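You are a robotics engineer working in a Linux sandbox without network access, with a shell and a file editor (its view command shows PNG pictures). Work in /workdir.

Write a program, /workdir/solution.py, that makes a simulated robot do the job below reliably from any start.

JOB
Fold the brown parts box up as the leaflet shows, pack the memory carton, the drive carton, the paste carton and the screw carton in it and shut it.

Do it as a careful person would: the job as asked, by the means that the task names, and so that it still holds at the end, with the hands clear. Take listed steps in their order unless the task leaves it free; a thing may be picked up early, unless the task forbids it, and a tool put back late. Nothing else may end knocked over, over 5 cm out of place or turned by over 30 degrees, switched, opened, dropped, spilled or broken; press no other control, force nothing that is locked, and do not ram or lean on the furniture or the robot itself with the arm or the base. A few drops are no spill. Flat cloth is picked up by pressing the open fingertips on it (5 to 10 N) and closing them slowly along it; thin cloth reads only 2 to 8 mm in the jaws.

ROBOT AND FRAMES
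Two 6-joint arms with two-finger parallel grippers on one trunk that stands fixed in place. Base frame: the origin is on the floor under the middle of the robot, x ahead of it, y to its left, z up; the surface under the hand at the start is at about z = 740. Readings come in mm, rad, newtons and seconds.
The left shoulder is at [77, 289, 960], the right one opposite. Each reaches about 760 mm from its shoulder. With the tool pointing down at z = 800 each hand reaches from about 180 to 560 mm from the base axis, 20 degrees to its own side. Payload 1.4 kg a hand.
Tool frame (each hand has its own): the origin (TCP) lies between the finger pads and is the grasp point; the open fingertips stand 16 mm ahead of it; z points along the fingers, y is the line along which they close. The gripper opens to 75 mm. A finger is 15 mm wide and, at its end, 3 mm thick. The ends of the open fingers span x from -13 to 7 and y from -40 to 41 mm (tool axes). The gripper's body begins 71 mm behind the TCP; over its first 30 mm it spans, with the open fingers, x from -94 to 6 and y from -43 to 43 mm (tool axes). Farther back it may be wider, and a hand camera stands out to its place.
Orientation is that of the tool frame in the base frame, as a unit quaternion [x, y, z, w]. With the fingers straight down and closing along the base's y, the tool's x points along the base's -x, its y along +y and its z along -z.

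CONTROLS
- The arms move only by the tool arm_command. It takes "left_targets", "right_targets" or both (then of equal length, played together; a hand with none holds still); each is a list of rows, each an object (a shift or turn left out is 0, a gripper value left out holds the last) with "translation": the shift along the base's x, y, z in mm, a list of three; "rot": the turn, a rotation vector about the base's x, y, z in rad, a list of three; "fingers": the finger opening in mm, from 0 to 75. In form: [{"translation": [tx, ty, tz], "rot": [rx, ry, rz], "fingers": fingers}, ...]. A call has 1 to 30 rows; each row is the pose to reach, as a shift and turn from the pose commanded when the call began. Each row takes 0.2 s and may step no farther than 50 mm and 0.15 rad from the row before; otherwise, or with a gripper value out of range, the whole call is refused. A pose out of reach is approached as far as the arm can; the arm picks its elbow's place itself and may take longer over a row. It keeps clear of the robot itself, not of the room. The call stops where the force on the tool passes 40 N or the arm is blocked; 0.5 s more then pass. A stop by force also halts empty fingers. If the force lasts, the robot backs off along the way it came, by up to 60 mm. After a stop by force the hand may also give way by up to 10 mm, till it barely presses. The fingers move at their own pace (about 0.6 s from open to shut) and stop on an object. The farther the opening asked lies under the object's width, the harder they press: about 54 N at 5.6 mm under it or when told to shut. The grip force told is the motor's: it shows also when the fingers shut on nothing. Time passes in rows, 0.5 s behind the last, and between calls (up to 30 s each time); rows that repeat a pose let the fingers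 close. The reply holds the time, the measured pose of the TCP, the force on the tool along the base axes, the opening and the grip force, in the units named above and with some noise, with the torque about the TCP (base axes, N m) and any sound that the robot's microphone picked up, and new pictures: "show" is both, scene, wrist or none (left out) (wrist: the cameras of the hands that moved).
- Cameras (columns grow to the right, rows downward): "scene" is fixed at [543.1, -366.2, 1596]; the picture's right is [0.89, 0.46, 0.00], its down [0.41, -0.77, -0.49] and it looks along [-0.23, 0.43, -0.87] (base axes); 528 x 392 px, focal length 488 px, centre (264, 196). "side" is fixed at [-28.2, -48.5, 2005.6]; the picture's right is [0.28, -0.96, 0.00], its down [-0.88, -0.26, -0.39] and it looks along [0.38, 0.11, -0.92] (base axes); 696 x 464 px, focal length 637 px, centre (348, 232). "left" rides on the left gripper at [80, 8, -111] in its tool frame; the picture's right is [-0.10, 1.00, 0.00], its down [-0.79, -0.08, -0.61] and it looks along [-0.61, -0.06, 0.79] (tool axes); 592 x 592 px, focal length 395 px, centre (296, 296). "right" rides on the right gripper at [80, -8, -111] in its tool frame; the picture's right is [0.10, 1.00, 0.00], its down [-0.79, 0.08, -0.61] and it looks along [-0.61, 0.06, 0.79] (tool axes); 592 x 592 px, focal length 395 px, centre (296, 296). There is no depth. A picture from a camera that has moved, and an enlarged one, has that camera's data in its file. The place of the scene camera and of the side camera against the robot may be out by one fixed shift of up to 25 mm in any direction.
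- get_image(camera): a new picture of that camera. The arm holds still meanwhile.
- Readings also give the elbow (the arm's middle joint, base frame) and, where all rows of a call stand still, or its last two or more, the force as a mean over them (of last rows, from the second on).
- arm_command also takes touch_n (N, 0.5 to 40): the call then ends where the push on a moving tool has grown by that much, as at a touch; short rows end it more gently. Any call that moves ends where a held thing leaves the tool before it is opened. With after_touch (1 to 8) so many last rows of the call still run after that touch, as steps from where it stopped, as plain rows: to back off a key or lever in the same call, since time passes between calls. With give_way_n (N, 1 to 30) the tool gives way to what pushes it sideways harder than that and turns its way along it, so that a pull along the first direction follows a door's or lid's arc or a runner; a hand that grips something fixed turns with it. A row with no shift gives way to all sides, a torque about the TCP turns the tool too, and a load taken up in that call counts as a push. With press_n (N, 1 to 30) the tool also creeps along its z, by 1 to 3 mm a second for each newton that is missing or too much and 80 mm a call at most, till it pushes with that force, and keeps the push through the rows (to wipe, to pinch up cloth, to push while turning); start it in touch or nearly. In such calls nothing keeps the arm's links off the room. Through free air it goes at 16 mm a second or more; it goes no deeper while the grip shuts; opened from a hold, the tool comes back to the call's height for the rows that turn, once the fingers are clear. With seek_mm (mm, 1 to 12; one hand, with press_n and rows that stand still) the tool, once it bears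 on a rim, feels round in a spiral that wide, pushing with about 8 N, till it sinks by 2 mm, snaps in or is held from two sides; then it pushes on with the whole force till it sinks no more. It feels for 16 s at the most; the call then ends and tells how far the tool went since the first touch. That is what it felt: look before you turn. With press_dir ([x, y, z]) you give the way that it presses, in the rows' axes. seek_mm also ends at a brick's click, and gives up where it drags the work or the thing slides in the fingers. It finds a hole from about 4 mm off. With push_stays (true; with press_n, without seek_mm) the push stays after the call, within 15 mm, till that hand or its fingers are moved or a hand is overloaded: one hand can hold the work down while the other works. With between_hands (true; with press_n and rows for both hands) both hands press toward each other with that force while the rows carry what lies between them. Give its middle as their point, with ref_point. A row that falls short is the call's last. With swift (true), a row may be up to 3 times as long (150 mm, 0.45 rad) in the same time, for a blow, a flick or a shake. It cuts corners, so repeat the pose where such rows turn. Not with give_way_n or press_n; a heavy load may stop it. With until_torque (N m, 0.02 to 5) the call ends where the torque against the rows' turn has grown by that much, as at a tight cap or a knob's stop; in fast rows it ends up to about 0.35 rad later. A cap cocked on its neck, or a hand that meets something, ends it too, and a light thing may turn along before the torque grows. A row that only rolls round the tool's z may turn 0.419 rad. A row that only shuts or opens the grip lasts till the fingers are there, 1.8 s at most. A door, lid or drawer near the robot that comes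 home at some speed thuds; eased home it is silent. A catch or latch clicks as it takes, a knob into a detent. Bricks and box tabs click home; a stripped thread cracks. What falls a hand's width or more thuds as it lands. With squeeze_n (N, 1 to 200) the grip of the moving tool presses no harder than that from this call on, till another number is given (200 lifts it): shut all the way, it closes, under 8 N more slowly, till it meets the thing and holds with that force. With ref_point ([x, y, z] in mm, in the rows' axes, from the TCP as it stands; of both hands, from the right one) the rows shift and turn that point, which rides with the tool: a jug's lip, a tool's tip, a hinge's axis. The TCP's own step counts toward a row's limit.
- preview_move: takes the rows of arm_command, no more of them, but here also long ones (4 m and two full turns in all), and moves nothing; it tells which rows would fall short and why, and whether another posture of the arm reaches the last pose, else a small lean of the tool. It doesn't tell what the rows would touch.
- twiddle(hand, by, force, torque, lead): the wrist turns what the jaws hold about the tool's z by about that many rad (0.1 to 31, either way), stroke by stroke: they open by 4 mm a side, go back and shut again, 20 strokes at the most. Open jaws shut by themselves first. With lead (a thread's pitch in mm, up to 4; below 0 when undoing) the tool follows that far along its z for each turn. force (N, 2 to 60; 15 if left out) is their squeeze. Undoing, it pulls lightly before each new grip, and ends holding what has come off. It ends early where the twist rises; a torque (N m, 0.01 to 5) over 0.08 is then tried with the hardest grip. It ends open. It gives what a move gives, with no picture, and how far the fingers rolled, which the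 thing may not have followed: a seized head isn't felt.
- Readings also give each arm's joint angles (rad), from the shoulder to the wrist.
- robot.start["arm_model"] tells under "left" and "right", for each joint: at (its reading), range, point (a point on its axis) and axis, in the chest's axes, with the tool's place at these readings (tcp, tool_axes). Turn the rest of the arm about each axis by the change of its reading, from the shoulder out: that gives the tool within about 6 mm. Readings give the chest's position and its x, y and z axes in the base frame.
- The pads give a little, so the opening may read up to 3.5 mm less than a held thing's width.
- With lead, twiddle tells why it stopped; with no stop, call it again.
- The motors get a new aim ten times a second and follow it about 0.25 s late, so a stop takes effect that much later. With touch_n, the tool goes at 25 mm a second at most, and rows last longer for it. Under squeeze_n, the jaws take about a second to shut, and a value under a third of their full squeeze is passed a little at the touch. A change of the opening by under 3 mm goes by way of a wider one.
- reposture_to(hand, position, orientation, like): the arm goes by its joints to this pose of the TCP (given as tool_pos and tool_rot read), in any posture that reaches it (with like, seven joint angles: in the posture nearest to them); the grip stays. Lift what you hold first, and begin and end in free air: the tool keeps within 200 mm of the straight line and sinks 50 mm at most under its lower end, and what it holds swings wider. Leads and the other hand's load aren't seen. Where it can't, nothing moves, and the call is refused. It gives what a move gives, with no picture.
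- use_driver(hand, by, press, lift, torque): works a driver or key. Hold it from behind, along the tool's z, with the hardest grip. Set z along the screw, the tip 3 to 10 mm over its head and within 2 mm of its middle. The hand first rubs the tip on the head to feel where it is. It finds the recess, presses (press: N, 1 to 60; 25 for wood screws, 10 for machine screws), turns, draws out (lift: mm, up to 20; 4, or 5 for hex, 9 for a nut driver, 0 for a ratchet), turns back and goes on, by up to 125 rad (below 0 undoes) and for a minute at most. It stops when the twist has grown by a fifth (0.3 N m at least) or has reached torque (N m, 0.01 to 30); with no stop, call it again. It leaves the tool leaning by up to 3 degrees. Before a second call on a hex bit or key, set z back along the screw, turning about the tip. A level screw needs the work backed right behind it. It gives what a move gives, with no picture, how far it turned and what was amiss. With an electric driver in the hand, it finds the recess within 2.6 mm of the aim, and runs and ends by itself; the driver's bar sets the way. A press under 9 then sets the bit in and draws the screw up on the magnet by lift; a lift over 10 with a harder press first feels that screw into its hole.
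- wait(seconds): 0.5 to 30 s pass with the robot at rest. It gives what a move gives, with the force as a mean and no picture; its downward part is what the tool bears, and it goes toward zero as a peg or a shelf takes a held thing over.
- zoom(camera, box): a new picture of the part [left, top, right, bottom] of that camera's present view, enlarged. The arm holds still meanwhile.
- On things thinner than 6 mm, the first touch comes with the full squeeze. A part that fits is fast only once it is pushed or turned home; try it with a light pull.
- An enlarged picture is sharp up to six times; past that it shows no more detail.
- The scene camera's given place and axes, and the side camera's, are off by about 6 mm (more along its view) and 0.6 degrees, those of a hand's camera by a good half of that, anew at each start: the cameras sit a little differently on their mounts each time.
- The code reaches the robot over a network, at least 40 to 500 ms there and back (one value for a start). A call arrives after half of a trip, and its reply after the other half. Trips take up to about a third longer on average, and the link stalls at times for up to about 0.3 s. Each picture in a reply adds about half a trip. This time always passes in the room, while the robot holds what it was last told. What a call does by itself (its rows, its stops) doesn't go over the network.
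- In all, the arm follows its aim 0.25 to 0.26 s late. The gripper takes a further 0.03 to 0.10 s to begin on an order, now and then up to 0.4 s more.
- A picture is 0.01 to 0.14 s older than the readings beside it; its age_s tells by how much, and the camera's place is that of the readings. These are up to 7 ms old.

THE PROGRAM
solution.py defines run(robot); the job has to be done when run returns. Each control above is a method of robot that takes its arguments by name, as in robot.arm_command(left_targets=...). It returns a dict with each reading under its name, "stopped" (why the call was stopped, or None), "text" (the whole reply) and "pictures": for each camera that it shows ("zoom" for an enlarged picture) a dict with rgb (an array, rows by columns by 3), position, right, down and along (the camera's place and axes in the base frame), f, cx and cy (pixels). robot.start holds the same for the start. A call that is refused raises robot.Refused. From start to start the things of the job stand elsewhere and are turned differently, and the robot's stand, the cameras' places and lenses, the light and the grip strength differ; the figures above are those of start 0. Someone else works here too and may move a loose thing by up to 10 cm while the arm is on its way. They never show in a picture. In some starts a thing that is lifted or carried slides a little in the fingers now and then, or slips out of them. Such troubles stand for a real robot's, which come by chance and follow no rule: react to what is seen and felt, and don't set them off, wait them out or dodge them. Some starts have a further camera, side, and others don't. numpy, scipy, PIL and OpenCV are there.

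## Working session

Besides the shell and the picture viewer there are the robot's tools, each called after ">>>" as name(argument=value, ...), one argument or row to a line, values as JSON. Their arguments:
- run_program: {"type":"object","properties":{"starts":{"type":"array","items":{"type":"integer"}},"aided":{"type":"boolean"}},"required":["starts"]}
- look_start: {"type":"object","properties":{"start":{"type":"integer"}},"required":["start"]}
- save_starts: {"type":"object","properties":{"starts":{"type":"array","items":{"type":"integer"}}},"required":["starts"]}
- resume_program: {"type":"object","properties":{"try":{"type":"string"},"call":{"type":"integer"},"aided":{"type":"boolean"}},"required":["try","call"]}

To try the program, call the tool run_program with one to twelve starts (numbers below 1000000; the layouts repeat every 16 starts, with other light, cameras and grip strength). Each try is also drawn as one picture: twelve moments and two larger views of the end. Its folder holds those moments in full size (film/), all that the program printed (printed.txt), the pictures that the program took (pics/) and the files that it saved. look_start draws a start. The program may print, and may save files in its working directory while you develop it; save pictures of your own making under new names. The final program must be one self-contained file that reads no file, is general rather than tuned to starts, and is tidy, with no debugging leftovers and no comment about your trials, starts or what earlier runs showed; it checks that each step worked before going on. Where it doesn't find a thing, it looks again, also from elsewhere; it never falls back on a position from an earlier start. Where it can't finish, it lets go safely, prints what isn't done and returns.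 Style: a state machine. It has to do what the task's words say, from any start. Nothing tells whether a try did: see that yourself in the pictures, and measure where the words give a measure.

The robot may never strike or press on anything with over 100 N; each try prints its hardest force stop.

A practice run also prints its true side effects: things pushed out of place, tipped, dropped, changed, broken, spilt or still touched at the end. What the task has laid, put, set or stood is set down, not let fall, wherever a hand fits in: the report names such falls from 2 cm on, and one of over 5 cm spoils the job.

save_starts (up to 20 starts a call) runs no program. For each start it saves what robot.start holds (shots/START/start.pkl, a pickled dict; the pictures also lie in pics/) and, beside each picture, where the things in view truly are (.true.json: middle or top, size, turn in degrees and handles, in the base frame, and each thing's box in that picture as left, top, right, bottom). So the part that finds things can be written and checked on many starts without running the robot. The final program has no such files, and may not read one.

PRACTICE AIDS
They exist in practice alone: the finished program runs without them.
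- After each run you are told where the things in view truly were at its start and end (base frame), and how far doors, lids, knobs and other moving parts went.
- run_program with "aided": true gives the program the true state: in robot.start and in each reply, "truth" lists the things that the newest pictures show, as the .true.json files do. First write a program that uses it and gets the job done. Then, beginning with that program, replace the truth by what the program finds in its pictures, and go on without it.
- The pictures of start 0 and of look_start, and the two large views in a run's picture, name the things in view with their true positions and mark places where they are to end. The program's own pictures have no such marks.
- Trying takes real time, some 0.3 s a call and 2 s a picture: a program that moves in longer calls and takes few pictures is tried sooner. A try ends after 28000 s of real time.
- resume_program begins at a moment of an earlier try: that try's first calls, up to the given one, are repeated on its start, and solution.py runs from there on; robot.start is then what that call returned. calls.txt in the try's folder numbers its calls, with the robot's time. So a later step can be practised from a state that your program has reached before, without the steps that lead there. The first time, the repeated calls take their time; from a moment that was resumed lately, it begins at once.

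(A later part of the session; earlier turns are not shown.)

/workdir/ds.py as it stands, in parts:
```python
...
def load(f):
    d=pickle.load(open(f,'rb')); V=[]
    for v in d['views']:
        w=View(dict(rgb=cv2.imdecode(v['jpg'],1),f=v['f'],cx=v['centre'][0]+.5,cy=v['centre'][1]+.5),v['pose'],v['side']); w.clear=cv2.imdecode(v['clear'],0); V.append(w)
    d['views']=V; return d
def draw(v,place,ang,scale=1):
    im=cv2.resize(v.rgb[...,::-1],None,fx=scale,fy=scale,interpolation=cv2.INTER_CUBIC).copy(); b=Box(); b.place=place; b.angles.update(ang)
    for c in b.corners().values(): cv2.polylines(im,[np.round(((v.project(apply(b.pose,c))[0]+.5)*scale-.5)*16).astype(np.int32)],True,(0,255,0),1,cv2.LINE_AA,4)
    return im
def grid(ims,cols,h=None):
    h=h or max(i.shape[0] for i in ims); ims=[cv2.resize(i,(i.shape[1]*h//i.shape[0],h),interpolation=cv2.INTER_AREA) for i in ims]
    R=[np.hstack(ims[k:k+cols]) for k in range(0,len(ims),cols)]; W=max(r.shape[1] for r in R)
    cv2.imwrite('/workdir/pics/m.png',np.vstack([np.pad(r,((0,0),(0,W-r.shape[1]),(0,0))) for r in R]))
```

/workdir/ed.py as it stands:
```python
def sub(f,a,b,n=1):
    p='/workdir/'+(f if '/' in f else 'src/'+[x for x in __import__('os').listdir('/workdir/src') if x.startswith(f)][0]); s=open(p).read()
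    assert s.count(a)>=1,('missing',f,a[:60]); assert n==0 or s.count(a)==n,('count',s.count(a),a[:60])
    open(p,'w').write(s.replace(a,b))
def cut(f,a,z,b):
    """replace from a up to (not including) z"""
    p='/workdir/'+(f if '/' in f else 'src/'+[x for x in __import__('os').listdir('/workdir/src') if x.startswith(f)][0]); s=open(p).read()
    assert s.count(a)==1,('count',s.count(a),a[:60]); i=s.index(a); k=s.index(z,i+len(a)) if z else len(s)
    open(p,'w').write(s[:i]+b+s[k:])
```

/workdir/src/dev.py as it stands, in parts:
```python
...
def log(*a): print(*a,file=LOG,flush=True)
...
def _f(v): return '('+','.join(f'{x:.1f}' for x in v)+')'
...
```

```bash
cd /workdir && cat src/f_eyes.py src/g_fold.py
```

```text
# ---------------------------------------------------------------- looking

def view_pose(target, toward, tilt, distance):
    """A tool pose whose camera sees a point, clear of the fingers, along a heading and tilt."""
    sight = level(toward) * sind(tilt) - Z * cosd(tilt)
    return tip_at(target - distance * sight, attitude(toward, tilt - 20, toward), (80, 0, -111))


class Eyes:
    """Finds the arms' errors, and keeps track of the box."""

    # Places over the flat blank, and attitudes, from which each hand looks at it.
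    STATIONS = {
        "left": (((-90, 20, 200), (0, 0, 0)), ((-20, 30, 150), (-70, 0, 0)), ((0, -50, 110), (-20, 25, -60)),
                 ((-40, 60, 150), (50, 0, 0)), ((10, 90, 110), (10, 25, 20)), ((0, -40, 70), (-60, 10, 180)),
                 ((-70, -40, 70), (-80, 15, -90))),
        "right": (((-70, -100, 150), (30, 15, 60)), ((0, -130, 110), (90, 15, 90)), ((-30, -60, 110), (0, 30, 70)),
                  ((20, -60, 120), (60, 35, 50)), ((-70, -100, 80), (70, 15, 0)), ((30, -110, 80), (140, 25, 70))),
    }
    LOOKOUTS = {"left": view_pose(vec(415, 160, TABLE_Z), -42, 37, 420),
                "right": view_pose(vec(415, 130, TABLE_Z), 68, 52, 500)}

    def __init__(self, rig, box):
        self.rig, self.box = rig, box

    def retire(self, side):
        """Bring a hand to its lookout, which is out of the other hand's way."""
        if np.abs(self.rig.arms[side].aim - self.LOOKOUTS[side]).max() > 3:
            self.rig.travel(side, self.LOOKOUTS[side], 0, self.box.clearance(side))
        if self.rig.arms[side].unsure:
            self.rig.settle(side)

    def calibrate(self, count):
        """Look at the flat blank from that many stations a hand, and from the lookouts."""
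        rig, box = self.rig, self.box
        sightings, fingers = [], []

        def sight(side, search):
            view, arm = rig.hand_view(side), rig.arms[side]
            guess = match_blank(view, box.place, 70, box.place[2] + np.arange(-10, 11, 2))[1:] if search else box.place
            seen, weight, agreeing = sight_blank(view, on_table(*guess))
            if agreeing > 80:
                sightings.append((side, arm.joints(arm.reading), seen, weight))
            box.place, self.misfits = calibrate(rig.arms, sightings, fingers, box.place)
            return view

        for side, arm in rig.arms.items():
            views = []
            for point, angles in self.STATIONS[side][:count]:
                station = box.pose @ tip_at(point, attitude(*angles))
                for share in np.arange(0, 0.7, 0.1):
                    nearer = blend(station, self.LOOKOUTS[side], share)
                    if arm.room(nearer) > 0.03:
                        rig.travel(side, nearer, 75)
                        views.append(sight(side, len(views) < 2))
                        break
            rays = sight_fingers(arm, views)
            if rays is not None:
                fingers.append((side, arm.width, rays))
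            self.retire(side)
            sight(side, False)
        return len(fingers) == 2 and (self.misfits < 6).sum() > 1.6 * count

    def find_blank(self):
        for side in HANDS[::-1]:
            self.retire(side)
        self.box.place = vec(*match_blank(self.rig.hand_view("left"), (430, 200), 200, range(-45, 46, 3))[1:])

    def confirm_box(self, side):
        pass


# ---------------------------------------------------------------- folding

# How a panel is bent on the table: a point on its crease, the crease's length, the heading and distance of its edge,
# the lean of the folding hand, where the other hand holds down, and the angle, force and seconds
# of the last press. Card springs back by about two fifths, so it is bent far past upright.
Crease = namedtuple("Crease", "point length outward width lean hold angle force seconds")
CREASES = {
    "left side": Crease((-86.7, 32), 136, 180, 48.8, 30, (30, -50), 148, 19, 7),
    "right side": Crease((86.7, 42), 136, 0, 48.8, -30, (-30, -50), 146, 17, 7),
    "front wall": Crease((0, -71.5), 172, -90, 101.0, -28, (0, 52), 70, 1, 3),
    "inner wall": Crease((0, -130.5), 165, -90, 42.2, *[None] * 5),
    "left lid wing": Crease((-81.5, 210), 118, 180, 41.0, 25, (10, 148), 163, 7, 6),
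    "right lid wing": Crease((81.5, 212), 118, 0, 41.0, -28, (-40, 150), 163, 7, 6),
    "lid flap": Crease((0, 253), 153, 90, 41.0, 0, (0, 160), 100, 5, 2),
}
FROM_FRONT = attitude(20, 45, 79)
FROM_BACK = attitude(-90, 35, -90)
OVER_FRONT_WALL = astride(-90, -1, -28)
FLAT_FROM_FRONT = attitude(20, 55, 90)
FULL_GRIP = 200


def gripper_cloud(width):
    """Points along the edges of a gripper's solids."""
    return np.concatenate([np.linspace(solid[i], solid[k], int(np.linalg.norm(solid[i] - solid[k]) / 3) + 2)
                           for solid in gripper_solids(width)
                           for i in range(8) for k in range(i) if i ^ k in (1, 2, 4)])


SHUT_GRIPPER = gripper_cloud(0)


class Folder:
    """The hand movements that fold and shut the box. Points and forces are in the box frame."""

    def __init__(self, rig, box, eyes):
        self.rig, self.box, self.eyes = rig, box, eyes
        self.tries = 0  # how often the present step has been tried before

    def at(self, point, rot, spot=FINGERTIPS):
        return self.box.pose @ tip_at(point, rot, spot)

    def push(self, side, point, rot, force, spot=FINGERTIPS):
        return self.rig.arms[side].pushing(self.at(point, rot, spot), self.box.pose[:3, :3] @ force, spot)

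    def push_face(self, side, name, angles, point, rot, force, gap=0.0):
        """Shut fingers, their tips near a point, push on the outside of a panel that stands upright."""
        panel = panel_poses(angles)[name]
        cloud = apply(inverse(panel) @ tip_at(point, rot), SHUT_GRIPPER)
        inward = panel[:3, 2] * (1, 1, 0)
        depth = cloud[on_panel(name, cloud), 2].max()
        return self.push(side, point - inward * (depth + gap), rot, inward * force)

    def reached(self, side, spot=FINGERTIPS):
        return apply(inverse(self.box.pose) @ self.rig.arms[side].actual, spot)

    def travel(self, side, target, opening):
        self.rig.travel(side, target, opening, self.box.clearance(side))

    def approach(self, side, target, opening):
        """Travel to a pose, but make sure that the box is still there before coming down."""
        rise = TABLE_Z + self.box.clearance(side) - apply(target, FINGERTIPS)[2]
        self.travel(side, self.rig.raised(side, target, max(rise, 0.0)), opening)
        self.eyes.confirm_box(OTHER[side])
        self.rig.move({side: [target]})

    @contextmanager
    def holding(self, side, point, rot, force):
        """One hand holds the card down while the other works."""
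        point = vec(*point, CARD)
        self.approach(side, self.at(point + 6 * Z, rot), 0)
        self.rig.move({side: [self.at(point, rot), self.push(side, point, rot, -3 * Z),
                              self.push(side, point - Z, rot, -force * Z)]}, step=10)
        yield
        self.eyes.retire(OTHER[side])
        self.rig.move({side: [self.at(point - Z, rot), self.at(point + 15 * Z, rot)]}, step=12)

    def touch(self, side, point, rot):
        """Set the shut fingertips on the flat blank. Returns the pose at which they meet it."""
        rot = self.box.pose[:3, :3].T @ rot
        self.approach(side, self.at((*point, 14), rot), 0)
        self.rig.move({side: [self.at((*point, -2), rot)]}, step=5)
        return self.rig.arms[side].actual

    def drag_blank(self, goal):
        """Drag the flat blank to a place under the left hand's fingertips."""
        rig, arm = self.rig, self.rig.arms["left"]
        shift = vec(*(goal - self.box.place[:2]), 0)
        aim = end = pose(shift + 2 * unit(shift)) @ self.touch("left", (0, 30), attitude(-15, 24, -15))
        self.box.place[:2] = goal
        for _ in range(2):
            rig.move({"left": [arm.pushing(aim, 2.5 * unit(shift) - 7 * Z)]}, step=10)
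            aim = pose((apply(end, FINGERTIPS) - apply(arm.actual, FINGERTIPS)) * (1, 1, 0)) @ aim
        rig.lift("left", 15)

    def turn_blank(self):
        """Turn the flat blank straight: the left hand pins it and the right one leads it round."""
        rig, box = self.rig, self.box
        left, right = rig.arms.values()
        pin = self.touch("left", (0, 55), FROM_BACK)
        rig.move({"left": [left.pushing(pin, -6 * Z)]})
        lead = self.touch("right", (0, -152), FROM_FRONT)
        pivot, yaw = apply(pin, FINGERTIPS), box.place[2]
        straight = heading(apply(lead, FINGERTIPS) - pivot) - yaw
        box.place = vec(*(about(pivot, turn(Z, -yaw)) @ box.pose)[:2, 3], 0)
        angles = np.linspace(0, -yaw, 6)
        for _ in range(3):
            rig.move({"right": [right.pushing(about(pivot, turn(Z, angle)) @ lead, 3 * np.sign(angle) * X - 9 * Z)
                                for angle in angles]}, step=8)
            angles = [angles[-1] + straight - heading(apply(right.actual, FINGERTIPS) - apply(left.actual, FINGERTIPS))]
        for side in HANDS[::-1]:
            rig.lift(side, 15)

    def pry(self, name):
        """Raise a flat panel's edge a little: one finger presses beside its crease while the other
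        squeezes its edge, and the hand rolls."""
        rig, arm, crease = self.rig, self.rig.arms["left"], CREASES[name]
        outward, opening = level(crease.outward), crease.width + 9
        point = vec(*crease.point, 0) - 7 * outward

        def stance(camera):
            rot = astride(crease.outward, camera, 0, np.degrees(2.2 / opening))
            return rot, -np.sign(rot[:, 1] @ outward)

        rot, inner = max(map(stance, (-1, 1)), key=lambda s: arm.room(self.at(point + outward * opening / 2, s[0])))
        spot = (0, inner * (opening / 2 + 1.5), TIP)
        self.approach("left", self.at(point + 10 * Z, rot, spot), opening)
        rig.move({"left": [self.push("left", point, rot, -force * Z, spot) for force in (0, 0, 10, 23)]}, step=5)
        axis = self.box.pose[:3, :3] @ np.cross(outward, Z)
        for _ in range(3):
            # The outer fingertip has to hang beside the edge without bearing on the table.
            excess = inner * opening * arm.actual[2, 1] - (1.85, 1.6, 2.1)[self.tries % 3]
            if abs(excess) > 0.2:
                rig.move({"left": [about(apply(arm.actual, spot), turn(axis, np.degrees(excess / opening))) @ arm.aim]})
        rig.move({"left": [crease.width - 8]}, squeeze_n=14)
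        if arm.width > crease.width - 1:
            spot, gripping = (0, inner * (arm.width / 2 + 3), TIP), arm.actual
            rig.move({"left": [arm.pushing(about(apply(gripping, spot), turn(axis, angle)) @ gripping, -25 * Z, spot)
                               for angle in np.linspace(0, 29, 10)[1:]]})
            rig.wait(3)
        rig.move({"left": [opening + 4]}, squeeze_n=FULL_GRIP)
        rig.lift("left", 15)

    def stroke(self, side, name, rot):
        """Bend a panel over with the pad of the outer finger, hold it there and let it back."""
        rig, crease = self.rig, CREASES[name]
        outward, hinge, opening = level(crease.outward), vec(*crease.point, CARD / 2), 56
        spot = (-5 * np.sign(crease.lean), np.sign(rot[:, 1] @ outward) * opening / 2, TIP)

        begin = self.box.angles[name]

        def arc(angle, force=None, beyond=0.0):
            radial = outward * cosd(angle) + Z * sind(angle)
            onward = Z * cosd(angle) - outward * sind(angle)
            radius = crease.width + beyond - (np.interp(angle, (20, 50, 85), (0, 4, 12)) if begin < 40 else 12)
            if force is None:
                moment = crease.length * (0.6 + angle / 90) * np.interp(angle, (0.8 * begin, 1.7 * begin + 1), (0.2, 1))
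                load = onward * moment / crease.width - radial * np.interp(angle, (20, 45, 80), (4.5, 3, 0))
            else:
                load = force * (onward - 0.05 * radial)
            return self.push(side, hinge + radius * radial - onward * CARD / 2, rot, load, spot)

        if begin < 40:
            edge = hinge * (1, 1, 0) + outward * crease.width * cosd(begin)
            self.travel(side, self.at(edge + 7 * outward + 8 * Z, rot, spot), opening)
            rig.move({side: [self.at(edge + 7 * outward, rot, spot),
                             self.push(side, edge + 7 * outward - 4 * Z, rot, -4 * Z, spot)]}, step=6)
            edge[2] = np.clip(self.reached(side, spot)[2], -6, 4)
            rig.move({side: [self.push(side, edge, rot, -5 * Z - 4.5 * outward, spot)]}, step=8)
            rig.move({side: [self.push(side, edge + 5 * Z, rot, -4.5 * outward, spot)]}, step=2.5)
            begin = 10
        else:
            self.travel(side, arc(begin - 28, 0, 12), opening)
        way = [arc(angle) for angle in np.arange(begin, crease.angle - 8, 10)]
        rig.move({side: way + [arc(crease.angle, crease.force)]}, step=12)
        rig.wait(crease.seconds)
        free = max(0.55 * crease.angle - 15, 15)
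        rig.move({side: [arc(crease.angle - 10, 0.3 * crease.force)]
                  + [arc(angle, 0) for angle in np.linspace(crease.angle - 22, free + 5, 4)] + [arc(free, 0, 14)]},
                 step=16)

    def raise_panel(self, name):
        if self.box.angles[name] < 4:
            self.pry(name)
        else:
            with self.holding("right", CREASES[name].hold, FROM_FRONT, 25):
                self.stroke("left", name, astride(CREASES[name].outward, 1, CREASES[name].lean, 6))

    def fold_ear(self, name):
        """Push an ear round, low down, until it nearly meets its side wall."""
        side, rot, distance = {"left back ear": ("left", attitude(60, 25, -75), 42),
                               "right back ear": ("left", attitude(95, 28, -85), 48),
                               "left front ear": ("right", attitude(-40, 32, 90), 42),
                               "right front ear": ("right", attitude(-60, 25, 60), 48)}[name]
        wall = PANELS[name][0]
        corner = np.sign(PANELS[name][3][0]) * (97.7, 68 + distance)

        def pushing(angle, force=0.0, gap=0.0):
            angles = {wall: 86, name: angle}
            point = apply(panel_poses(angles)[name], (*corner, 0))
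            point[2] = np.interp(angle, (40, 90), (11, 21))
            return self.push_face(side, name, angles, point, rot, force, gap)

        hold = ("right", (-30, -50), FROM_FRONT, 22) if side == "left" else ("left", (0, 52), FROM_BACK, 22)
        begin = self.box.angles[name]
        with self.holding(*hold):
            self.travel(side, pushing(max(begin, -20) - 5, 0, 10), 0)
            if begin < 20:
                self.rig.move({side: [pushing(angle, 1) for angle in (0, 15, 35)]}, step=8, rest=8)
                begin = 20
            self.rig.move({side: [pushing(begin)] + [pushing(angle, 0.8) for angle in np.linspace(begin + 15, 160, 9)]},
                          step=14)
            self.rig.wait(4)
            self.rig.move({side: [pushing(angle) for angle in (135, 110, 85, 60)]}, step=20)

    def raise_front_wall(self):
        """Crease the front wall, and set the side walls upright so that it can pass over their ears."""
        with self.holding("left", CREASES["front wall"].hold, FROM_BACK, 22):
            if self.box.angles["front wall"] < 18:
                self.stroke("right", "front wall", astride(-90, -1, CREASES["front wall"].lean, 6))
            for name, spot, rot in (("right side", (124.7, -58, 0), attitude(-70, 32, 68)),
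                                    ("left side", (-124.7, -50, 0), attitude(105, 20, 20))):
                if self.box.angles[name] < 86:
                    clear, upright = (
                        self.push_face("right", name, {name: angle}, apply(panel_poses({name: angle})[name], spot),
                                       rot, force, gap) for angle, force, gap in ((76, 0, 8), (93, 1.5 + self.tries / 2, 0)))
                    self.travel("right", clear, 0)
                    self.rig.move({"right": [upright, upright, upright, clear]}, step=5)

    def roll_front_wall(self):
        """Roll the front wall over the ears and pinch it flat, then drive its tabs into the slots."""
        rig, rot, opening = self.rig, OVER_FRONT_WALL, 50
        spot = (3, np.sign(rot[1, 1]) * (opening / 2 + 1.5), TIP)
        push = partial(self.push, "right")

        def rolling(wall, curl, gap=0.0):
            panel = panel_poses({"front wall": wall, "wall top": curl / 2, "inner wall": curl / 2})["inner wall"]
            edge, face, top = apply(panel, ((0, -172.7, 0), (0, -161.5, -gap), (0, -124, CARD / 2)))
            share = np.interp(wall + curl, (70, 110), (0, 1))
            point = (1 - share) * (edge - (0, 4 + gap, 12)) + share * face
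            ahead = 0 if gap else np.interp(curl, (0, 50, 90, 140), (1.5, 2, 1, -1))
            moment = np.interp(curl, (0, 48, 180), (24, 155, 303))
            lever = point - top
            down = 0 if curl < 45 else np.clip((moment - ahead * lever[2]) / max(lever[1], 20), 0, 14)
            return push(point, rot, vec(0, ahead, -down), spot)

        stages = ((30, 8), (45, 15), (60, 22), (75, 32), (84, 45), (86, 55), (87, 70), (87, 85), (88, 100),
                  (88, 115), (89, 135))
        wall, curl = self.box.angles["front wall"], self.box.curl
        with self.holding("left", CREASES["front wall"].hold, FROM_BACK, 22):
            self.travel("right", rolling(wall - 6, curl - 10, 8), opening)
            rig.move({"right": [rolling(max(wall, a), max(curl, b)) for a, b in stages if a > wall or b > curl]
                      + [rolling(*stages[-1])]}, step=11)
            rig.move({"right": [(push((0, -57, 22), rot, vec(0, 1, -5)), 36),
                                (push((0, -62, 12), rot, vec(0, 1, -2)), 24)]}, step=4)
            for width in (19, 16, 13, 10, 7, 0):
                rig.move({"right": [(push((0, max(width, 10) / 2 - 73, 12), rot, Y), width)]}, step=4, rest=2)
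            rig.move({"right": [26, 26, self.at((0, -68, 24), rot)]}, step=10)
            self.drive_tabs(0)

    def drive_tabs(self, u):
        """Pinch the front wall lightly and wipe its inner side down, so that the tabs click in."""
        self.rig.move({"right": [0]}, squeeze_n=12)
        self.rig.move({"right": [self.push("right", (u, -68, 14), OVER_FRONT_WALL, -22 * Z)]}, step=3, rest=2)
        self.rig.move({"right": [self.at((u, -68, 16), OVER_FRONT_WALL), 26, 26]}, squeeze_n=FULL_GRIP)

    def lock_tabs(self):
        u = (-35, 20, 0)[self.tries % 3]
        self.approach("right", self.at((u, -66, 24), OVER_FRONT_WALL), 34)
        self.rig.move({"right": [self.at((u, -68, 12), OVER_FRONT_WALL), 0, 0, 26, 26,
                                 self.at((u, -68, 24), OVER_FRONT_WALL)]}, step=6)
        self.drive_tabs(u)

    def carry(self, goal):
        """Slide the box to a place by its locked front wall."""
        grip = tip_at((0, -68, 24), astride(-90, -1, -22))
        self.approach("right", self.box.pose @ grip, 30)
        self.rig.move({"right": [0]}, squeeze_n=30)
        places = np.linspace(self.box.place, goal, 8)[1:]
        self.box.place = vec(*goal)
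        self.rig.move({"right": [on_table(*place) @ grip for place in places]}, step=15, swing=5)
        self.rig.move({"right": [30, 30]}, squeeze_n=FULL_GRIP)
        self.rig.lift("right", 45)

    def lift_by_wing(self):
        """Pinch the lid's left wing and pull lid and back wall up by it."""
        rig = self.rig

        def pulling(angle, lean, force, tension):
            wing = panel_poses({"back wall": angle, "left lid wing": 97})["left lid wing"]
            point = apply(wing, (-101.5, 208, CARD / 2))
            radial = unit((point - (0, 71.5, 0)) * (0, 1, 1))
            return self.push("left", point, turn(wing[:3, 1], 7) @ attitude(-90, lean, 90),
                             force * np.cross(X, radial) + tension * radial, (0, 0, 10))

        self.travel("left", pulling(self.box.angles["back wall"], -15, 0, 0), 28)
        rig.move({"left": [0]}, squeeze_n=12)
        rig.move({"left": [pulling(12 + 14 * k, 4 * k - 12, 1 + k / 4, 2) for k in range(5)]}, step=14)
        rig.wait(3)
        rig.move({"left": [pulling(52, 0, 1, 0), pulling(35, -5, 0, 0)]}, step=14)
        rig.move({"left": [28, 28, rig.arms["left"].aim @ pose(-45 * Z)]}, squeeze_n=FULL_GRIP)

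    def raise_back_wall(self):
        """Bring the back wall upright and hold it there, pushing on the lid from behind."""
        def pushing(wall, lid, distance, lean, force):
            panel = panel_poses({"back wall": wall, "lid": lid})["lid"]
            return self.push("left", apply(panel, (0, 121 + distance, -2)), attitude(-10, lean, -85),
                             panel[:3, 2] * force)

        with self.holding("right", (-22, -12), attitude(0, 29, 100), 20):
            if self.box.angles["back wall"] < 18:
                self.lift_by_wing()
                return
            self.travel("left", self.at((0, 256, 62), attitude(-10, 22, -85)), 0)
            self.rig.move({"left": [pushing(*stage) for stage in (
                (19, 0, 112, 33, 0), (30, 3, 113, 40, 0.5), (42, 14, 114, 45, 1), (56, 25, 116, 45, 1.5),
                (70, 31, 118, 45, 1.5), (82, 36, 119, 45, 1.8), (92, 40, 120, 45, 2))]}, step=15)
            self.rig.wait(5)
            self.box.angles.update({"back wall": 48, "lid": 20})
            self.rig.move({"left": [pushing(75, 32, 118, 45, 0), pushing(55, 22, 116, 45, 0), pushing(40, 14, 116, 40, 0),
                                    self.at((0, 225, 120), attitude(-10, 20, -85))]}, step=15)

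    def straddling(self, wall, lid, lean, force, backing=0.0, distance=68):
        """The open left hand: one fingertip presses on the lid, the other backs the back wall."""
        panel = panel_poses({"back wall": wall, "lid": lid})["lid"]
        target = self.push("left", apply(panel, (0, 121 + distance, 0)), attitude(0, lean, -90),
                           panel[:3, 2] * force, (0, -38.5, TIP))
        return self.rig.arms["left"].pushing(target, -backing * self.box.pose[:3, 1], (0, 37.5, 8))

    def lower_lid(self):
        """Swing the lid over till its wings are in, with the right hand as a stop for the box."""
        def stop(force, gap=0.0):
            return self.push("right", (0, -75 - gap, 42), FLAT_FROM_FRONT, force * Y)

        self.approach("right", stop(0, 8), 0)
        self.travel("left", self.at((0, 225, 120), attitude(0, 20, -90)), 0)
        stages = ((30, 14, 50, 0, 0, 62), (48, 20, 52, 0.5, 0, 63), (66, 30, 52, 1.3, 0, 66), (80, 38, 50, 2),
                  (90, 44, 48, 2.5), (90, 54, 43, 2.7), (90, 65, 31, 3))
        self.rig.move({"left": [(self.straddling(*stage), 75) for stage in stages],
                       "right": [stop(force) for force in (0, 0.8, 1.3, 1.7, 1.8, 1.2, 0.3)] + [stop(0, 30)]}, step=12)

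    def tuck_flap(self):
        """Bend the flap in with the right hand while both hands bring the lid down."""
        def bending(lid, flap, force, gap=0.0):
            panel = panel_poses({"back wall": 90, "lid": lid, "lid flap": flap})["lid flap"]
            load = panel[:3, 2] * force
            return (self.straddling(90, lid, 96 - lid, 2, load[1] - 0.7),
                    self.push("right", apply(panel, (0, 280, -2 - gap)), FLAT_FROM_FRONT, load))

        self.rig.move({"right": [self.at((0, -105, 100), FLAT_FROM_FRONT), bending(65, 55, 0, 6)[1]]})
        for stages in (((65, 60, 1), (66, 80, 4), (67, 106, 7)), ((72, 105, 6.5), (77, 103, 5.5), (80, 98, 3), (81, 95, 0))):
            self.rig.move(dict(zip(HANDS, zip(*(bending(*stage) for stage in stages)))), step=8)
        self.rig.move({"right": [self.at((0, -85, 80), FLAT_FROM_FRONT)]})

    def press_lid(self):
        rot = attitude(20, 35, 90)
        self.rig.move({"right": [self.at((0, -85, 100), rot), self.at((0, -45, 95), rot)]})
        self.rig.move({"right": [self.push("right", (0, -45, 53), rot, -4 * Z)]}, step=6)
        self.rig.lift("left", 40)
        self.rig.wait(10)
        self.rig.lift("right", 40)

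    def shut(self):
        self.lower_lid()
        self.tuck_flap()
        self.press_lid()
```

```bash
cd /workdir && cat src/i_job.py src/dev.py exp/aid.py; cat go.sh build.sh sum.sh seg.sh; cat ds.py tfit.py ed.py
```

```text
# ---------------------------------------------------------------- the job

# A state acts, and looks again, until its goal is reached or its tries are used up.
State = namedtuple("State", "goal reached act tries")


class Job:
    """The state machine."""

    def __init__(self, robot):
        self.rig, self.box = Rig(robot), Box()
        self.eyes = Eyes(self.rig, self.box)
        self.folder = Folder(self.rig, self.box, self.eyes)
        self.surveyed = self.calibrated = False
        self.current = 0

    def states(self):
        folder = self.folder

        def bend(goal, name, least, act, tries=4):
            return State(goal.format(name), lambda: self.box.angles[name] >= least, act, tries)

        return [
            State("find the things", lambda: self.surveyed, self.survey, 3),
            State("lay the blank straight", partial(self.lies_at, FOLD_Y), self.lay_blank, 7),
            State("measure the hands against the blank", lambda: self.calibrated, self.calibrate, 3),
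            *(bend("loosen the {}", name, 5, partial(folder.pry, name), 9)
              for name in ("inner wall", "left side", "right side")),
            *(bend("raise the {}", name, 85, partial(folder.raise_panel, name), 6) for name in ("left side", "right side")),
            *(bend("fold in the {}", f"{side} {end} ear", least, partial(folder.fold_ear, f"{side} {end} ear"))
              for end, least in (("back", 78), ("front", 85)) for side in HANDS),
            State("raise the front wall", self.front_wall_is_ready, folder.raise_front_wall, 6),
            State("roll in the inner wall", lambda: self.box.angles["front wall"] > 80 and self.box.curl > 160,
                  folder.roll_front_wall, 4),
            State("lock the tabs", lambda: self.rig.clicks >= 2, folder.lock_tabs, 5),
            State("bring the lid into reach", partial(self.lies_at, PACK_Y),
                  lambda: folder.carry((self.work_x, PACK_Y, 0)), 5),
            *(bend("loosen the {}", name, 5, partial(folder.pry, name), 9)
              for name in ("left lid wing", "right lid wing", "lid flap")),
            *(bend("crease the {}", name, least, partial(folder.raise_panel, name), 6)
              for name, least in (("left lid wing", 90), ("right lid wing", 90), ("lid flap", 45))),
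            bend("raise the {}", "back wall", 39, folder.raise_back_wall, 5),
            bend("shut the {}", "lid", 85, folder.shut),
        ]

    def survey(self):
        self.eyes.find_blank()
        self.eyes.calibrate(5)
        self.surveyed = True

    def calibrate(self):
        self.calibrated = self.eyes.calibrate(7)

    def lay_blank(self):
        goal = vec(self.work_x, FOLD_Y)
        if abs(self.box.place[2]) >= 3 and np.linalg.norm(self.box.place[:2] - goal) < 30:
            self.folder.turn_blank()
        else:
            self.folder.drag_blank(goal)

    def front_wall_is_ready(self):
        angles = self.box.angles
        return angles["front wall"] >= 18 and min(angles["left side"], angles["right side"]) >= 84.5

    def lies_at(self, y):
        return bool((np.abs(self.box.place - (self.work_x, y, 0)) < (8, 12, 3)).all())

    def let_go(self):
        """Open whatever grips, ease off and rise."""
        for side, arm in self.rig.arms.items():
            if arm.width > arm.opening + 1.5:
                self.rig.move({side: [(arm.actual, min(75, arm.width + 12))]}, rest=2, squeeze_n=FULL_GRIP)
            self.rig.lift(side, 15)

    def attempt(self, state):
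        try:
            state.act()
        except (Trouble, self.rig.robot.Refused) as trouble:
            print(f"While trying to {state.goal}: {trouble}")
            self.let_go()
        self.eyes.look()

    def run(self):
        states = self.states()
        while self.current < len(states):
            state, tries = states[self.current], 0
            while not state.reached():
                if tries == state.tries:
                    print("Not done: " + ", ".join(state.goal for state in states[self.current:]))
                    return
                self.folder.tries = tries
                self.attempt(state)
                tries += 1
            self.current += 1
        print("The box is folded, packed and shut.")


FOLD_Y, PACK_Y = 150.0, 50.0


def run(robot):
    Job(robot).run()
# ---- development helpers
import pickle, base64, traceback, time
from scipy.optimize import nnls
np.set_printoptions(precision=1, suppress=True, linewidth=200)
LOG=open('log.txt','w')
def log(*a): print(*a,file=LOG,flush=True)
SHORT={'left side':'LS','right side':'RS','left front ear':'LF','right front ear':'RF','left back ear':'LB','right back ear':'RB','front wall':'FW','wall top':'WT','inner wall':'IW','back wall':'BW','lid':'LID','lid flap':'FL','left lid wing':'LW','right lid wing':'RW'}
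def _cyl(a,b,r):
    z=unit(b-a);x=unit(np.cross(z,[.3,.5,.8]));y=np.cross(z,x);t=np.arange(10)*36
    c=r*(cosd(t)[:,None]*x+sind(t)[:,None]*y); return np.r_[a+c,b+c]
def _solids(a,q,w):
    P,T=a.skeleton(q); g=gripper_solids(w); n=vec(math.sin(q[0]),math.cos(q[0]),0); d=unit(P[3]-P[2]); x5=-np.cross(n,d); p5=P[3]+39.5*x5
    return {'f1':apply(T,np.concatenate(g[:4])),'f2':apply(T,np.concatenate(g[4:8])),'body':apply(T,g[9]),
     'mot':_cyl(apply(T,(-44.5,0,-82)),apply(T,(-44.5,0,-190)),29),'j5':_cyl(p5-5*x5,p5+55*x5,32),'j4':_cyl(P[2]-35*n,P[2]+35*n,31),
     'br':np.r_[_cyl(p5-5*x5,p5+20*x5,30),_cyl(P[2]-30*n,P[2]+30*n,25)],'fore':_cyl(P[1],P[2],36),'cam':_cyl(apply(T,(-15,0,-112)),apply(T,(95,0,-118)),12)}
def _dist(A,B):
    M=np.r_[np.c_[A.T,-B.T],[np.r_[np.ones(len(A)),np.zeros(len(B))]*1e4],[np.r_[np.zeros(len(A)),np.ones(len(B))]*1e4]]; c=A.mean(0); M[:3,:len(A)]-=c[:,None]; M[:3,len(A):]+=c[:,None]
    return nnls(M,vec(0,0,0,1e4,1e4))[1]
def _gap(SA,SB):
    c=sorted((np.linalg.norm(A[:,None]-B[None],axis=2).min()-(100 if 'fore' in (a,b) else 0),a,b) for a,A in SA.items() for b,B in SB.items())[:24]
    return min((round(_dist(SA[a],SB[b])),a,b) for _,a,b in c)
def _felt(a,cmd,rd):
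    q=a.joints(rd); w=1/vec(1,1.2,1,.1,.1,.05)
    return np.linalg.lstsq(a.slopes(q,FINGERTIPS).T/1000*w[:,None],(a.joints(cmd)-q)*a.STIFFNESS*w*vec(1,1,1,1,1,1),rcond=None)[0]
def _i(v): return '('+','.join(f'{x:.0f}' for x in v)+')'
def _f(v): return '('+','.join(f'{x:.1f}' for x in v)+')'
class Spy:
    def __init__(s,robot): s.r=robot; s.start=robot.start; s.Refused=robot.Refused; s.n=0; s.clock=0; s.truth={}; s.rig=None; s.box=None; s.quiet=False; s.fresh=set()
    def __getattr__(s,name):
        def call(**kw):
            r=getattr(s.r,name)(**kw); s.n+=1; s.last=r; s.clock=r.get('clock',s.clock)
            if name=='arm_command':
                for h in HANDS:
                    if h+'_targets' in kw and s.rig and not s.quiet:
                        a=s.rig.arms[h]; w=kw[h+'_targets'][-1]; c=pose(a.commanded[:3,3]+w['translation'],from_rotvec(w['rot'])@a.commanded[:3,:3])
                        rd=pose(r[h+'_tool_pos'],Rotation.from_quat(r[h+'_tool_rot']).as_matrix())
                        t=apply(a.true_pose(a.joints(rd)),(0,0,TIP))
                        if s.box: t=apply(inverse(s.box()),t)
                        log(f" #{s.n} {r['clock']:.0f}s {h[0]} tip{_f(t)} lag{_i(rd[:3,3]-c[:3,3])} F{_i(r[h+'_force'])} g{r[h+'_grip_width']}/{r[h+'_grip_force']:.0f} dz{a.true_pose(a.joints(rd))[2,1]*r[h+'_grip_width']:.1f}")
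                for l in r['text'].split('\n'):
                    if not l.startswith(('clock','left_','right_','chest','left joints','right joints','hardest','stops so')): log(f'   !#{s.n}',l[:170])
            if r.get('pictures') and r.get('truth'):
                for t in r['truth']: s.truth[t['name'].replace('brown parts box ','')]=t; s.fresh.add(t['name'].replace('brown parts box ',''))
                now={t['name'][16:]:t['now'] for t in r['truth'] if 'now' in t}
                if not s.quiet: log(f' #{s.n} T',*[f"{v}={now[k]:.0f}" for k,v in SHORT.items() if abs(now.get(k,0))>1.5],*[_i(t['centre']+[t['yaw'],t['tilt']]) for t in r['truth'] if t['name']=='brown parts box'])
            return r
        return call
    def peek(s,cam,c,P,size):
        d=np.asarray(P,float)-c['position']; z=d@c['along']
        x=c['cx']+c['f']*(d@c['right'])/z; y=c['cy']+c['f']*(d@c['down'])/z; w=size*c['f']/z/2; hh=w*c['cy']/c['cx']
        r=s.zoom(camera=cam,box=[max(0,int(x-w)),max(0,int(y-hh)),int(min(2*c['cx'],x+w)),int(min(2*c['cy'],y+hh))])
        cv2.imwrite(f'p{s.n:03d}.jpg',r['pictures']['zoom']['rgb'][...,::-1]); return r
def save_state(job,spy):
    import zlib
    seen={}
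    def plain(o):
        if o is spy: return ('spy',)
        if type(o).__name__ in globals() and hasattr(o,'__dict__'):
            if id(o) in seen: return ('ref',id(o))
            seen[id(o)]=1; return ('obj',type(o).__name__,id(o),{k:plain(v) for k,v in o.__dict__.items() if not callable(v)})
        return {k:plain(v) for k,v in o.items()} if isinstance(o,dict) else [plain(v) for v in o] if isinstance(o,list) else o
    open(f'state_{spy.n}.pkl','wb').write(zlib.compress(pickle.dumps((plain(job),spy.n,spy.truth))))
def load_state(spy):
    import zlib
    made={}
    def build(o):
        if isinstance(o,tuple) and o and isinstance(o[0],str):
            if o[0]=='spy': return spy
            if o[0]=='ref': return made[o[1]]
            if o[0]=='obj':
                x=made[o[2]]=object.__new__(globals()[o[1]]); x.__dict__.update({k:build(v) for k,v in o[3].items()}); return x
        return {k:build(v) for k,v in o.items()} if isinstance(o,dict) else [build(v) for v in o] if isinstance(o,list) else o
    d,spy.n,spy.truth=pickle.loads(zlib.decompress(base64.b64decode(STATE))); job=build(d); spy.rig=job.rig
    return job
def keep(spy,tag,views,**more):
    D=[dict(jpg=cv2.imencode('.jpg',v.rgb,[1,96,cv2.IMWRITE_JPEG_SAMPLING_FACTOR,cv2.IMWRITE_JPEG_SAMPLING_FACTOR_444])[1],clear=cv2.imencode('.png',v.clear)[1],pose=v.pose,f=v.f,centre=v.centre,side=v.side) for v in views]
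    pickle.dump(dict(views=D,truth=dict(spy.truth),fresh=set(spy.fresh),**more),open(f'd_{spy.n:04d}_{tag}.pkl','wb'))
def true_box(spy):
    t=spy.truth; b=t['brown parts box']
    a=[np.array(x['axis']) for k,x in t.items() if k in spy.fresh and k in('front wall','back wall','lid','wall top','lid flap','inner wall')]
    return vec(*b['centre'][:2],heading(a[0]*np.sign(a[0][0])) if a else b['yaw']),{k:t[k]['now'] for k in SHORT if k in t}
def show(ang): return ' '.join(f'{v}={ang[k]:.0f}' for k,v in SHORT.items() if abs(ang.get(k,0))>2)
def run(robot):
    spy=Spy(robot); spy.quiet=True
    if STATE: j=load_state(spy)
    else: j=Job(spy); spy.rig=j.rig
    spy.box=lambda:j.box.pose
    def look(e):
        for h in HANDS[::-1]: e.retire(h)
        spy.fresh=set(); spy.quiet=True; e.rig.scene_view(apply(e.box.pose,(70,100 if j.current>14 else 30,0)),230)
        V=[e.rig.hand_view(h) for h in HANDS]+[e.rig.scene_view(apply(e.box.pose,(0,50,0)),420)]
        p,ang=true_box(spy)
        if j.current<3 and 'lay' not in j.goal: j.off=apply(on_table(0,0,-p[2]),(*(e.box.place-p)[:2],0))*(1,1,0)+(e.box.place-p)*Z; log('off',j.off,e.misfits,*[a.errors for a in e.rig.arms.values()])
        p=p+turn(Z,p[2])@j.off
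        keep(spy,'box',V,before=(e.box.place.copy(),dict(e.box.angles)),place=p,angles=ang,goal=j.goal)
        e.box.place=p; e.box.angles.update(ang); log(f"#{spy.n} {spy.clock:.0f}s",j.goal,'->',p,show(ang))
        if j.current==0:
            a=e.rig.arms['left']; log('pre',(a.reading-a.commanded)[:3,3]); a.commanded=pose((5,0,4))@a.commanded
            try: e.rig.settle('left'); log('settled',spy.clock,(a.reading-a.commanded)[:3,3],spy.last['text'][:200]); e.rig.move({'left':[pose((0,0,20))@a.aim,a.aim]}); log('post',(a.reading-a.commanded)[:3,3])
            except Exception as x: log('settle',x); a.commanded=pose((-5,0,-4))@a.commanded; Rig.settle=lambda r,h:setattr(r.arms[h],'commanded',r.arms[h].reading) or setattr(r.arms[h],'unsure',False)
            V=[]
            for P in (view_pose(vec(400,-70,740),45,28,420),view_pose(vec(600,-110,740),20,38,430)):
                e.rig.travel('right',P); V.append(e.rig.hand_view('right'))
            e.retire('right'); V.append(e.rig.scene_view()); keep(spy,'table',V,place=p)
            j.work_x=395 if p[0]<445 else 428
    Eyes.look=look
    mv,wt=Rig.move,Rig.wait
    def peek(h):
        if not spy.quiet: cam='side' if 'side' in j.cams else 'scene'; spy.peek(cam,j.cams[cam],.7*apply(j.rig.arms[h].actual,FINGERTIPS)+.3*j.box.pose[:3,3],200)
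    def move(r,ways,step=35.,**k):
        mv(r,ways,step,**k); spy.h=list(ways)[-1]
        if step<20 and __import__('sys')._getframe(1).f_code.co_name not in('holding','lift','slide'): peek(spy.h)
    Rig.move=move
    if not STATE: j.cams={k:{a:b for a,b in v.items() if a!='rgb'} for k,v in robot.start['pictures'].items()}
    att=Job.attempt
    def attempt(s,state):
        if STOP and STOP in state.goal: raise StopIteration
        s.goal=state.goal; spy.quiet=not(LOUD and LOUD in state.goal and s.current not in(0,2)); att(s,state); save_state(s,spy)
    Job.attempt=attempt
    globals()['print']=lambda *a,**k: __import__('builtins').print(*a,file=LOG,flush=True)
    try: j.run()
    except StopIteration: pass
    except Exception: log(traceback.format_exc())
#!/bin/bash
# [STOP=goal] [LOUD=goal] go.sh [runPrefix stateN]
cd /workdir; (echo "STOP='$STOP'; LOUD='$LOUD'"; cat exp/aid.py) > exp/x.py; ./build.sh exp/x.py ${1:+$(ls runs/$1*/state_$2.pkl)}
#!/bin/bash
# build.sh experiment.py [state.pkl]
cd /workdir
cat src/[a-z]_*.py src/dev.py > solution.py
if [ -n "$2" ]; then echo "STATE='$(base64 -w0 $2)'" >> solution.py; else echo "STATE=None" >> solution.py; fi
cat $1 >> solution.py
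python3 -m py_compile solution.py
#!/bin/bash
# compact summary of a batch: sum.sh 069
cd /workdir; python3 - $@ <<'P'
import sys,glob,re
for r in sorted(glob.glob(f'runs/{sys.argv[1]}*/log.txt')):
    print('==',r.split('/')[1],end=' '); old={}; 
    for l in open(r):
        m=re.match(r'#(\d+) (\d+)s (.*) -> \[(.*?)\] (.*)',l)
        if m:
            a=dict(x.split('=') for x in m[5].split() if '=' in x); p=[float(x) for x in m[4].split()]
            ch=[f'{k}{v}' for k,v in a.items() if abs(int(v)-int(old.get(k,0)))>2]+[f'{k}0' for k in old if k not in a and k!='p']
            if max(abs(x-y)*w for x,y,w in zip(p,old.get('p',(0,0,0)),(1,1,2)))>4: ch.append('@%.0f,%.0f,%.0f'%tuple(p))
            old=dict(a,p=p); print(f"{m[1]}{m[3][:2]}:{','.join(ch)}",end=' '); t=m[2]
        elif l.startswith(('While','Not done','Trace','The box','   !')) or 'Error' in l: print('\n  ['+l.strip()[:130]+']',end=' ')
    print(t,'s')
P
#!/bin/bash
awk -v a=$2 -v b=$3 '{n=$1; gsub(/[#!]/,"",n); if(n+0>=a&&n+0<=b) print}' /workdir/runs/$1/log.txt | cut -c1-150
from lib import *
def load(f):
    d=pickle.load(open(f,'rb')); V=[]
    for v in d['views']:
        w=View(dict(rgb=cv2.imdecode(v['jpg'],1),f=v['f'],cx=v['centre'][0]+.5,cy=v['centre'][1]+.5),v['pose'],v['side']); w.clear=cv2.imdecode(v['clear'],0); V.append(w)
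    d['views']=V; return d
def draw(v,place,ang,scale=1):
    im=cv2.resize(v.rgb[...,::-1],None,fx=scale,fy=scale,interpolation=cv2.INTER_CUBIC).copy(); b=Box(); b.place=place; b.angles.update(ang)
    for c in b.corners().values(): cv2.polylines(im,[np.round(((v.project(apply(b.pose,c))[0]+.5)*scale-.5)*16).astype(np.int32)],True,(0,255,0),1,cv2.LINE_AA,4)
    return im
def grid(ims,cols,h=None):
    h=h or max(i.shape[0] for i in ims); ims=[cv2.resize(i,(i.shape[1]*h//i.shape[0],h),interpolation=cv2.INTER_AREA) for i in ims]
    R=[np.hstack(ims[k:k+cols]) for k in range(0,len(ims),cols)]; W=max(r.shape[1] for r in R)
    cv2.imwrite('/workdir/pics/m.png',np.vstack([np.pad(r,((0,0),(0,W-r.shape[1]),(0,0))) for r in R]))
from ds import *
import sys
def worked(goal):
    n=[k for k in SHORT if goal.endswith('the '+k)]
    if 'roll' in goal or 'lock' in goal: return ['front wall']
    if not n: return []
    n=n[0]
    if n in('lid','back wall'): return ['back wall','left lid wing','right lid wing','lid flap']
    return [n]+[k for k in PANELS if PANELS[k][0]==n and 'ear' in k]
def go(r):
    out=[]; prev=None; fix=None; n=0
    for f in sorted(glob.glob(r+'/d_*_box.pkl')):
        d=load(f)
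        if 'measure' in d['goal']:
            B=on_table(*d['before'][0]); fix=[]
            for v in d['views']:
                g=match_blank(v,d['before'][0],50,d['before'][0][2]+np.arange(-4,5,2))[1:] if v.side is None else d['before'][0]
                seen,w,k=sight_blank(v,on_table(*g)); fix.append(inverse(v.pose)@B@inverse(seen))
            box=Box(); box.place=d['before'][0].copy()
        if fix is None: continue
        for v,x in zip(d['views'],fix): v.pose=v.pose@x
        if 'bring' in d['goal']: box.place=d['before'][0].copy()
        t=time.time(); F=BoxFit(box,[d['views'][i] for i in USE]).run(worked(d['goal'])); t=time.time()-t
        box.place=F.place; box.angles=F.angles; e=F.place-d['place']; n+=1
        bad=[f"{SHORT[k]}{F.angles[k]:.0f}/{v:.0f}" for k,v in d['angles'].items() if k in d['fresh'] and abs(F.angles[k]-v)>3.5]
        if bad or abs(e).max()>1.6 or F.quality<.4: out.append(f"{f[-12:-8]} q{F.quality:.2f} {_f(e) if abs(e).max()>1.6 else ''} "+','.join(bad))
    return r[5:]+f' n={n} t={t:.1f} '+' | '.join(out) if n else ''
USE=eval(sys.argv[2]) if len(sys.argv)>2 else (0,1,2)
if __name__=='__main__':
    import multiprocessing as M; cv2.setNumThreads(1)
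    for s in M.Pool(2).imap(go,sorted(glob.glob('runs/'+sys.argv[1]))): print(s)
def sub(f,a,b,n=1):
    p='/workdir/'+(f if '/' in f else 'src/'+[x for x in __import__('os').listdir('/workdir/src') if x.startswith(f)][0]); s=open(p).read()
    assert s.count(a)>=1,('missing',f,a[:60]); assert n==0 or s.count(a)==n,('count',s.count(a),a[:60])
    open(p,'w').write(s.replace(a,b))
def cut(f,a,z,b):
    """replace from a up to (not including) z"""
    p='/workdir/'+(f if '/' in f else 'src/'+[x for x in __import__('os').listdir('/workdir/src') if x.startswith(f)][0]); s=open(p).read()
    assert s.count(a)==1,('count',s.count(a),a[:60]); i=s.index(a); k=s.index(z,i+len(a)) if z else len(s)
    open(p,'w').write(s[:i]+b+s[k:])
```

```bash
cd /workdir && cat lib.py && python3 - <<'E'
from ed import *
cut('exp/aid.py',"            a=e.rig.arms['left']; log('pre'","            V=[]\n","")
sub('./tfit.py',"import sys\n","import sys\ndef _f(v): return '('+','.join(f'{x:.1f}' for x in v)+')'\n")
E
OMP_NUM_THREADS=1 timeout 550 python3 tfit.py '070*'
```

```text
import glob,pickle
for _f_ in sorted(glob.glob('/workdir/src/[a-z]_*.py'))+['/workdir/src/dev.py']: exec(compile(open(_f_).read().replace("open('log.txt','w')","__import__('sys').stdout"),_f_,'exec'))
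def start(i): return pickle.load(open(f'/workdir/shots/{i}/start.pkl','rb'))
__all__=[k for k in globals() if not k.startswith('__')]
070_start0 n=29 t=3.8 0093 q0.48 (-0.0,2.2,0.1)  | 0121 q0.45 (-0.0,1.7,-0.0)  | 0135 q0.44  LID-4/-0 | 0149 q0.43  LID-4/-0 | 0171 q0.48  LID-4/-0 | 0210 q0.48  LS84/79 | 0224 q0.48  LS84/79 | 0241 q0.50  LS84/79 | 0258 q0.51  LS84/79 | 0275 q0.53  LS84/79,LF95/90 | 0303 q0.43  LS84/79,IW19/10 | 0339 q0.53  LF83/90,WT72/80,IW94/99 | 0351 q0.56 (-0.1,1.7,0.4) LF83/90,WT59/80,IW108/99 | 0365 q0.58 (0.8,2.1,0.3) LF83/90,WT54/80,IW104/99 | 0379 q0.57 (0.1,2.5,-0.0) LF84/90,WT52/80,IW104/99 | 0393 q0.56 (0.5,1.7,0.2) LF83/90,WT52/80,IW104/99 | 0407 q0.55 (0.2,2.2,0.1) LF83/90,WT52/80,IW104/99 | 0429 q0.55 (0.3,2.1,0.0) LF83/90,WT52/80,IW104/99 | 0451 q0.54 (-0.2,2.5,-0.1) LF83/90,WT52/80,IW104/99 | 0467 q0.54 (0.1,2.0,-0.2) LF83/90,WT52/80,IW104/99 | 0483 q0.54 (0.2,2.0,0.4) LF83/90,RF84/90,WT52/80,IW104/99 | 0499 q0.55 (0.2,2.3,0.3) LF83/90,WT52/80,IW104/99 | 0521 q0.55 (0.4,2.2,0.3) LF83/90,WT52/80,IW104/99,FL62/58 | 0539 q0.50 (-0.1,2.6,0.2) LF83/90,WT54/83,IW104/96,BW21/28,LID9/-1 | 0555 q0.51 (0.5,2.3,-0.2) LF83/90,WT53/84,IW104/95,FL62/58 | 0578 q0.56 (0.6,3.6,0.0) LF83/90,LB94/90,WT53/84,IW104/95,FL65/87,LW110/97

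070_start19 n=14 t=1.6 0088 q0.23  LF7/-0,LB-5/0,LID-4/-0 | 0102 q0.22  LF8/-0,LB-5/0,IW-1/6,LID-4/0 | 0116 q0.21  LS2/7,LF9/-0,LB-4/0,FW5/1,IW-4/7,LID-4/0 | 0130 q0.21  LS3/8,LF9/-0,LB-5/0,FW5/1,IW-4/7 | 0144 q0.20  LS3/8,LF9/-0,LB-5/0,FW5/0,IW-4/7 | 0166 q0.20  LS6/13,LF8/-0,LB-4/0,FW5/0,IW-4/7 | 0188 q0.19  LS10/17,LF7/-0,LB-4/0,FW5/0,IW-4/7 | 0210 q0.24  FW5/0,IW-4/7,LID-4/0 | 0232 q0.23  IW-2/7,LID-4/0 | 0254 q0.26  RS84/80,IW-2/7 | 0270 q0.26  IW-2/7 | 0286 q0.26  IW-1/7 | 0302 q0.26  IW-1/7 | 0318 q0.26  IW-1/7

070_start3 n=17 t=2.7 0076 q0.27  LS9/0,LF4/-0,LB-5/0 | 0090 q0.25  LS9/0,LF6/-0,LB-5/0,IW-1/8 | 0104 q0.25  LS9/13,LF8/-0,LB5/0,IW-1/8 | 0118 q0.24  LS9/13,LF9/-0,LB7/0,IW0/8 | 0132 q0.21  LS9/13,LF9/-0,LB7/0,IW0/8 | 0154 q0.35  IW0/8,BW4/0,LID-6/-0 | 0176 q0.30  IW2/8 | 0193 q0.29  IW2/8 | 0210 q0.28  RB87/91,IW2/8 | 0227 q0.30  RB87/91,IW2/8 | 0244 q0.31  RB87/91,IW2/8 | 0272 q0.21 (1.3,5.3,-0.0) LF84/88,LB96/90,RB95/91,IW2/8 | 0300 q0.28  WT13/1,IW-0/10 | 0336 q0.12 (-0.1,15.6,0.5) LF83/88,LB105/90,RB105/91,FW34/52,WT43/34,IW51/72,BW7/0,LID-14/-0 | 0372 q0.22 (-0.0,9.3,0.2) LF79/88,LB105/90,RB103/91,FW34/52,WT45/34,IW51/72,LID-4/-0 | 0405 q0.24 (0.5,6.4,0.1) LB97/89,RB97/91,FW37/52,IW62/72 | 0441 q0.25 (1.6,4.5,0.1) LB96/89,RB96/91,FW40/52,IW58/72
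070_start4 n=26 t=3.2 0286 q0.54  LF95/91,WT6/1,IW4/8 | 0322 q0.56  LF84/90,WT75/80,IW76/99 | 0334 q0.56  LF84/90,RF84/90,WT85/80,IW72/99 | 0348 q0.56 (-0.2,1.8,0.1) LF83/90,RF84/90,WT85/80,IW72/99 | 0362 q0.56  LF83/90,RF84/90,WT85/80,IW72/99,LW11/15 | 0376 q0.56  LF84/90,RF84/90,WT85/80,IW72/98,LW11/15 | 0390 q0.56  LF84/90,WT85/80,IW72/98,LW11/15 | 0404 q0.56 (0.1,1.8,0.5) LF84/90,WT85/80,IW72/98,LW11/15 | 0418 q0.54  LF84/90,WT85/81,IW72/98,LW11/15 | 0440 q0.54  LF83/90,WT85/81,IW72/98 | 0462 q0.50  LF84/90,WT85/81,IW72/98 | 0484 q0.50  LF84/90,WT85/81,IW72/98 | 0502 q0.46  LF84/90,WT86/81,IW72/98,BW25/29,LID4/-0 | 0518 q0.43 (0.2,1.8,-0.1) LF84/90,WT86/81,IW72/98,FL68/58 | 0541 q0.47 (-0.2,1.9,0.1) LF84/90,RF84/90,LB83/90,WT86/81,IW72/98,FL111/86,LW109/98
```

```bash
cd /workdir && OMP_NUM_THREADS=1 python3 - <<'E'
from ds import *
ims=[]
for f in ['runs/070_start3/d_0104_box.pkl','runs/070_start19/d_0116_box.pkl']:
    d=load(f)
    for v in d['views']: ims.append(draw(v,d['place'],d['angles']))
grid(ims,3,560)
E
```

```text
(no output)
```

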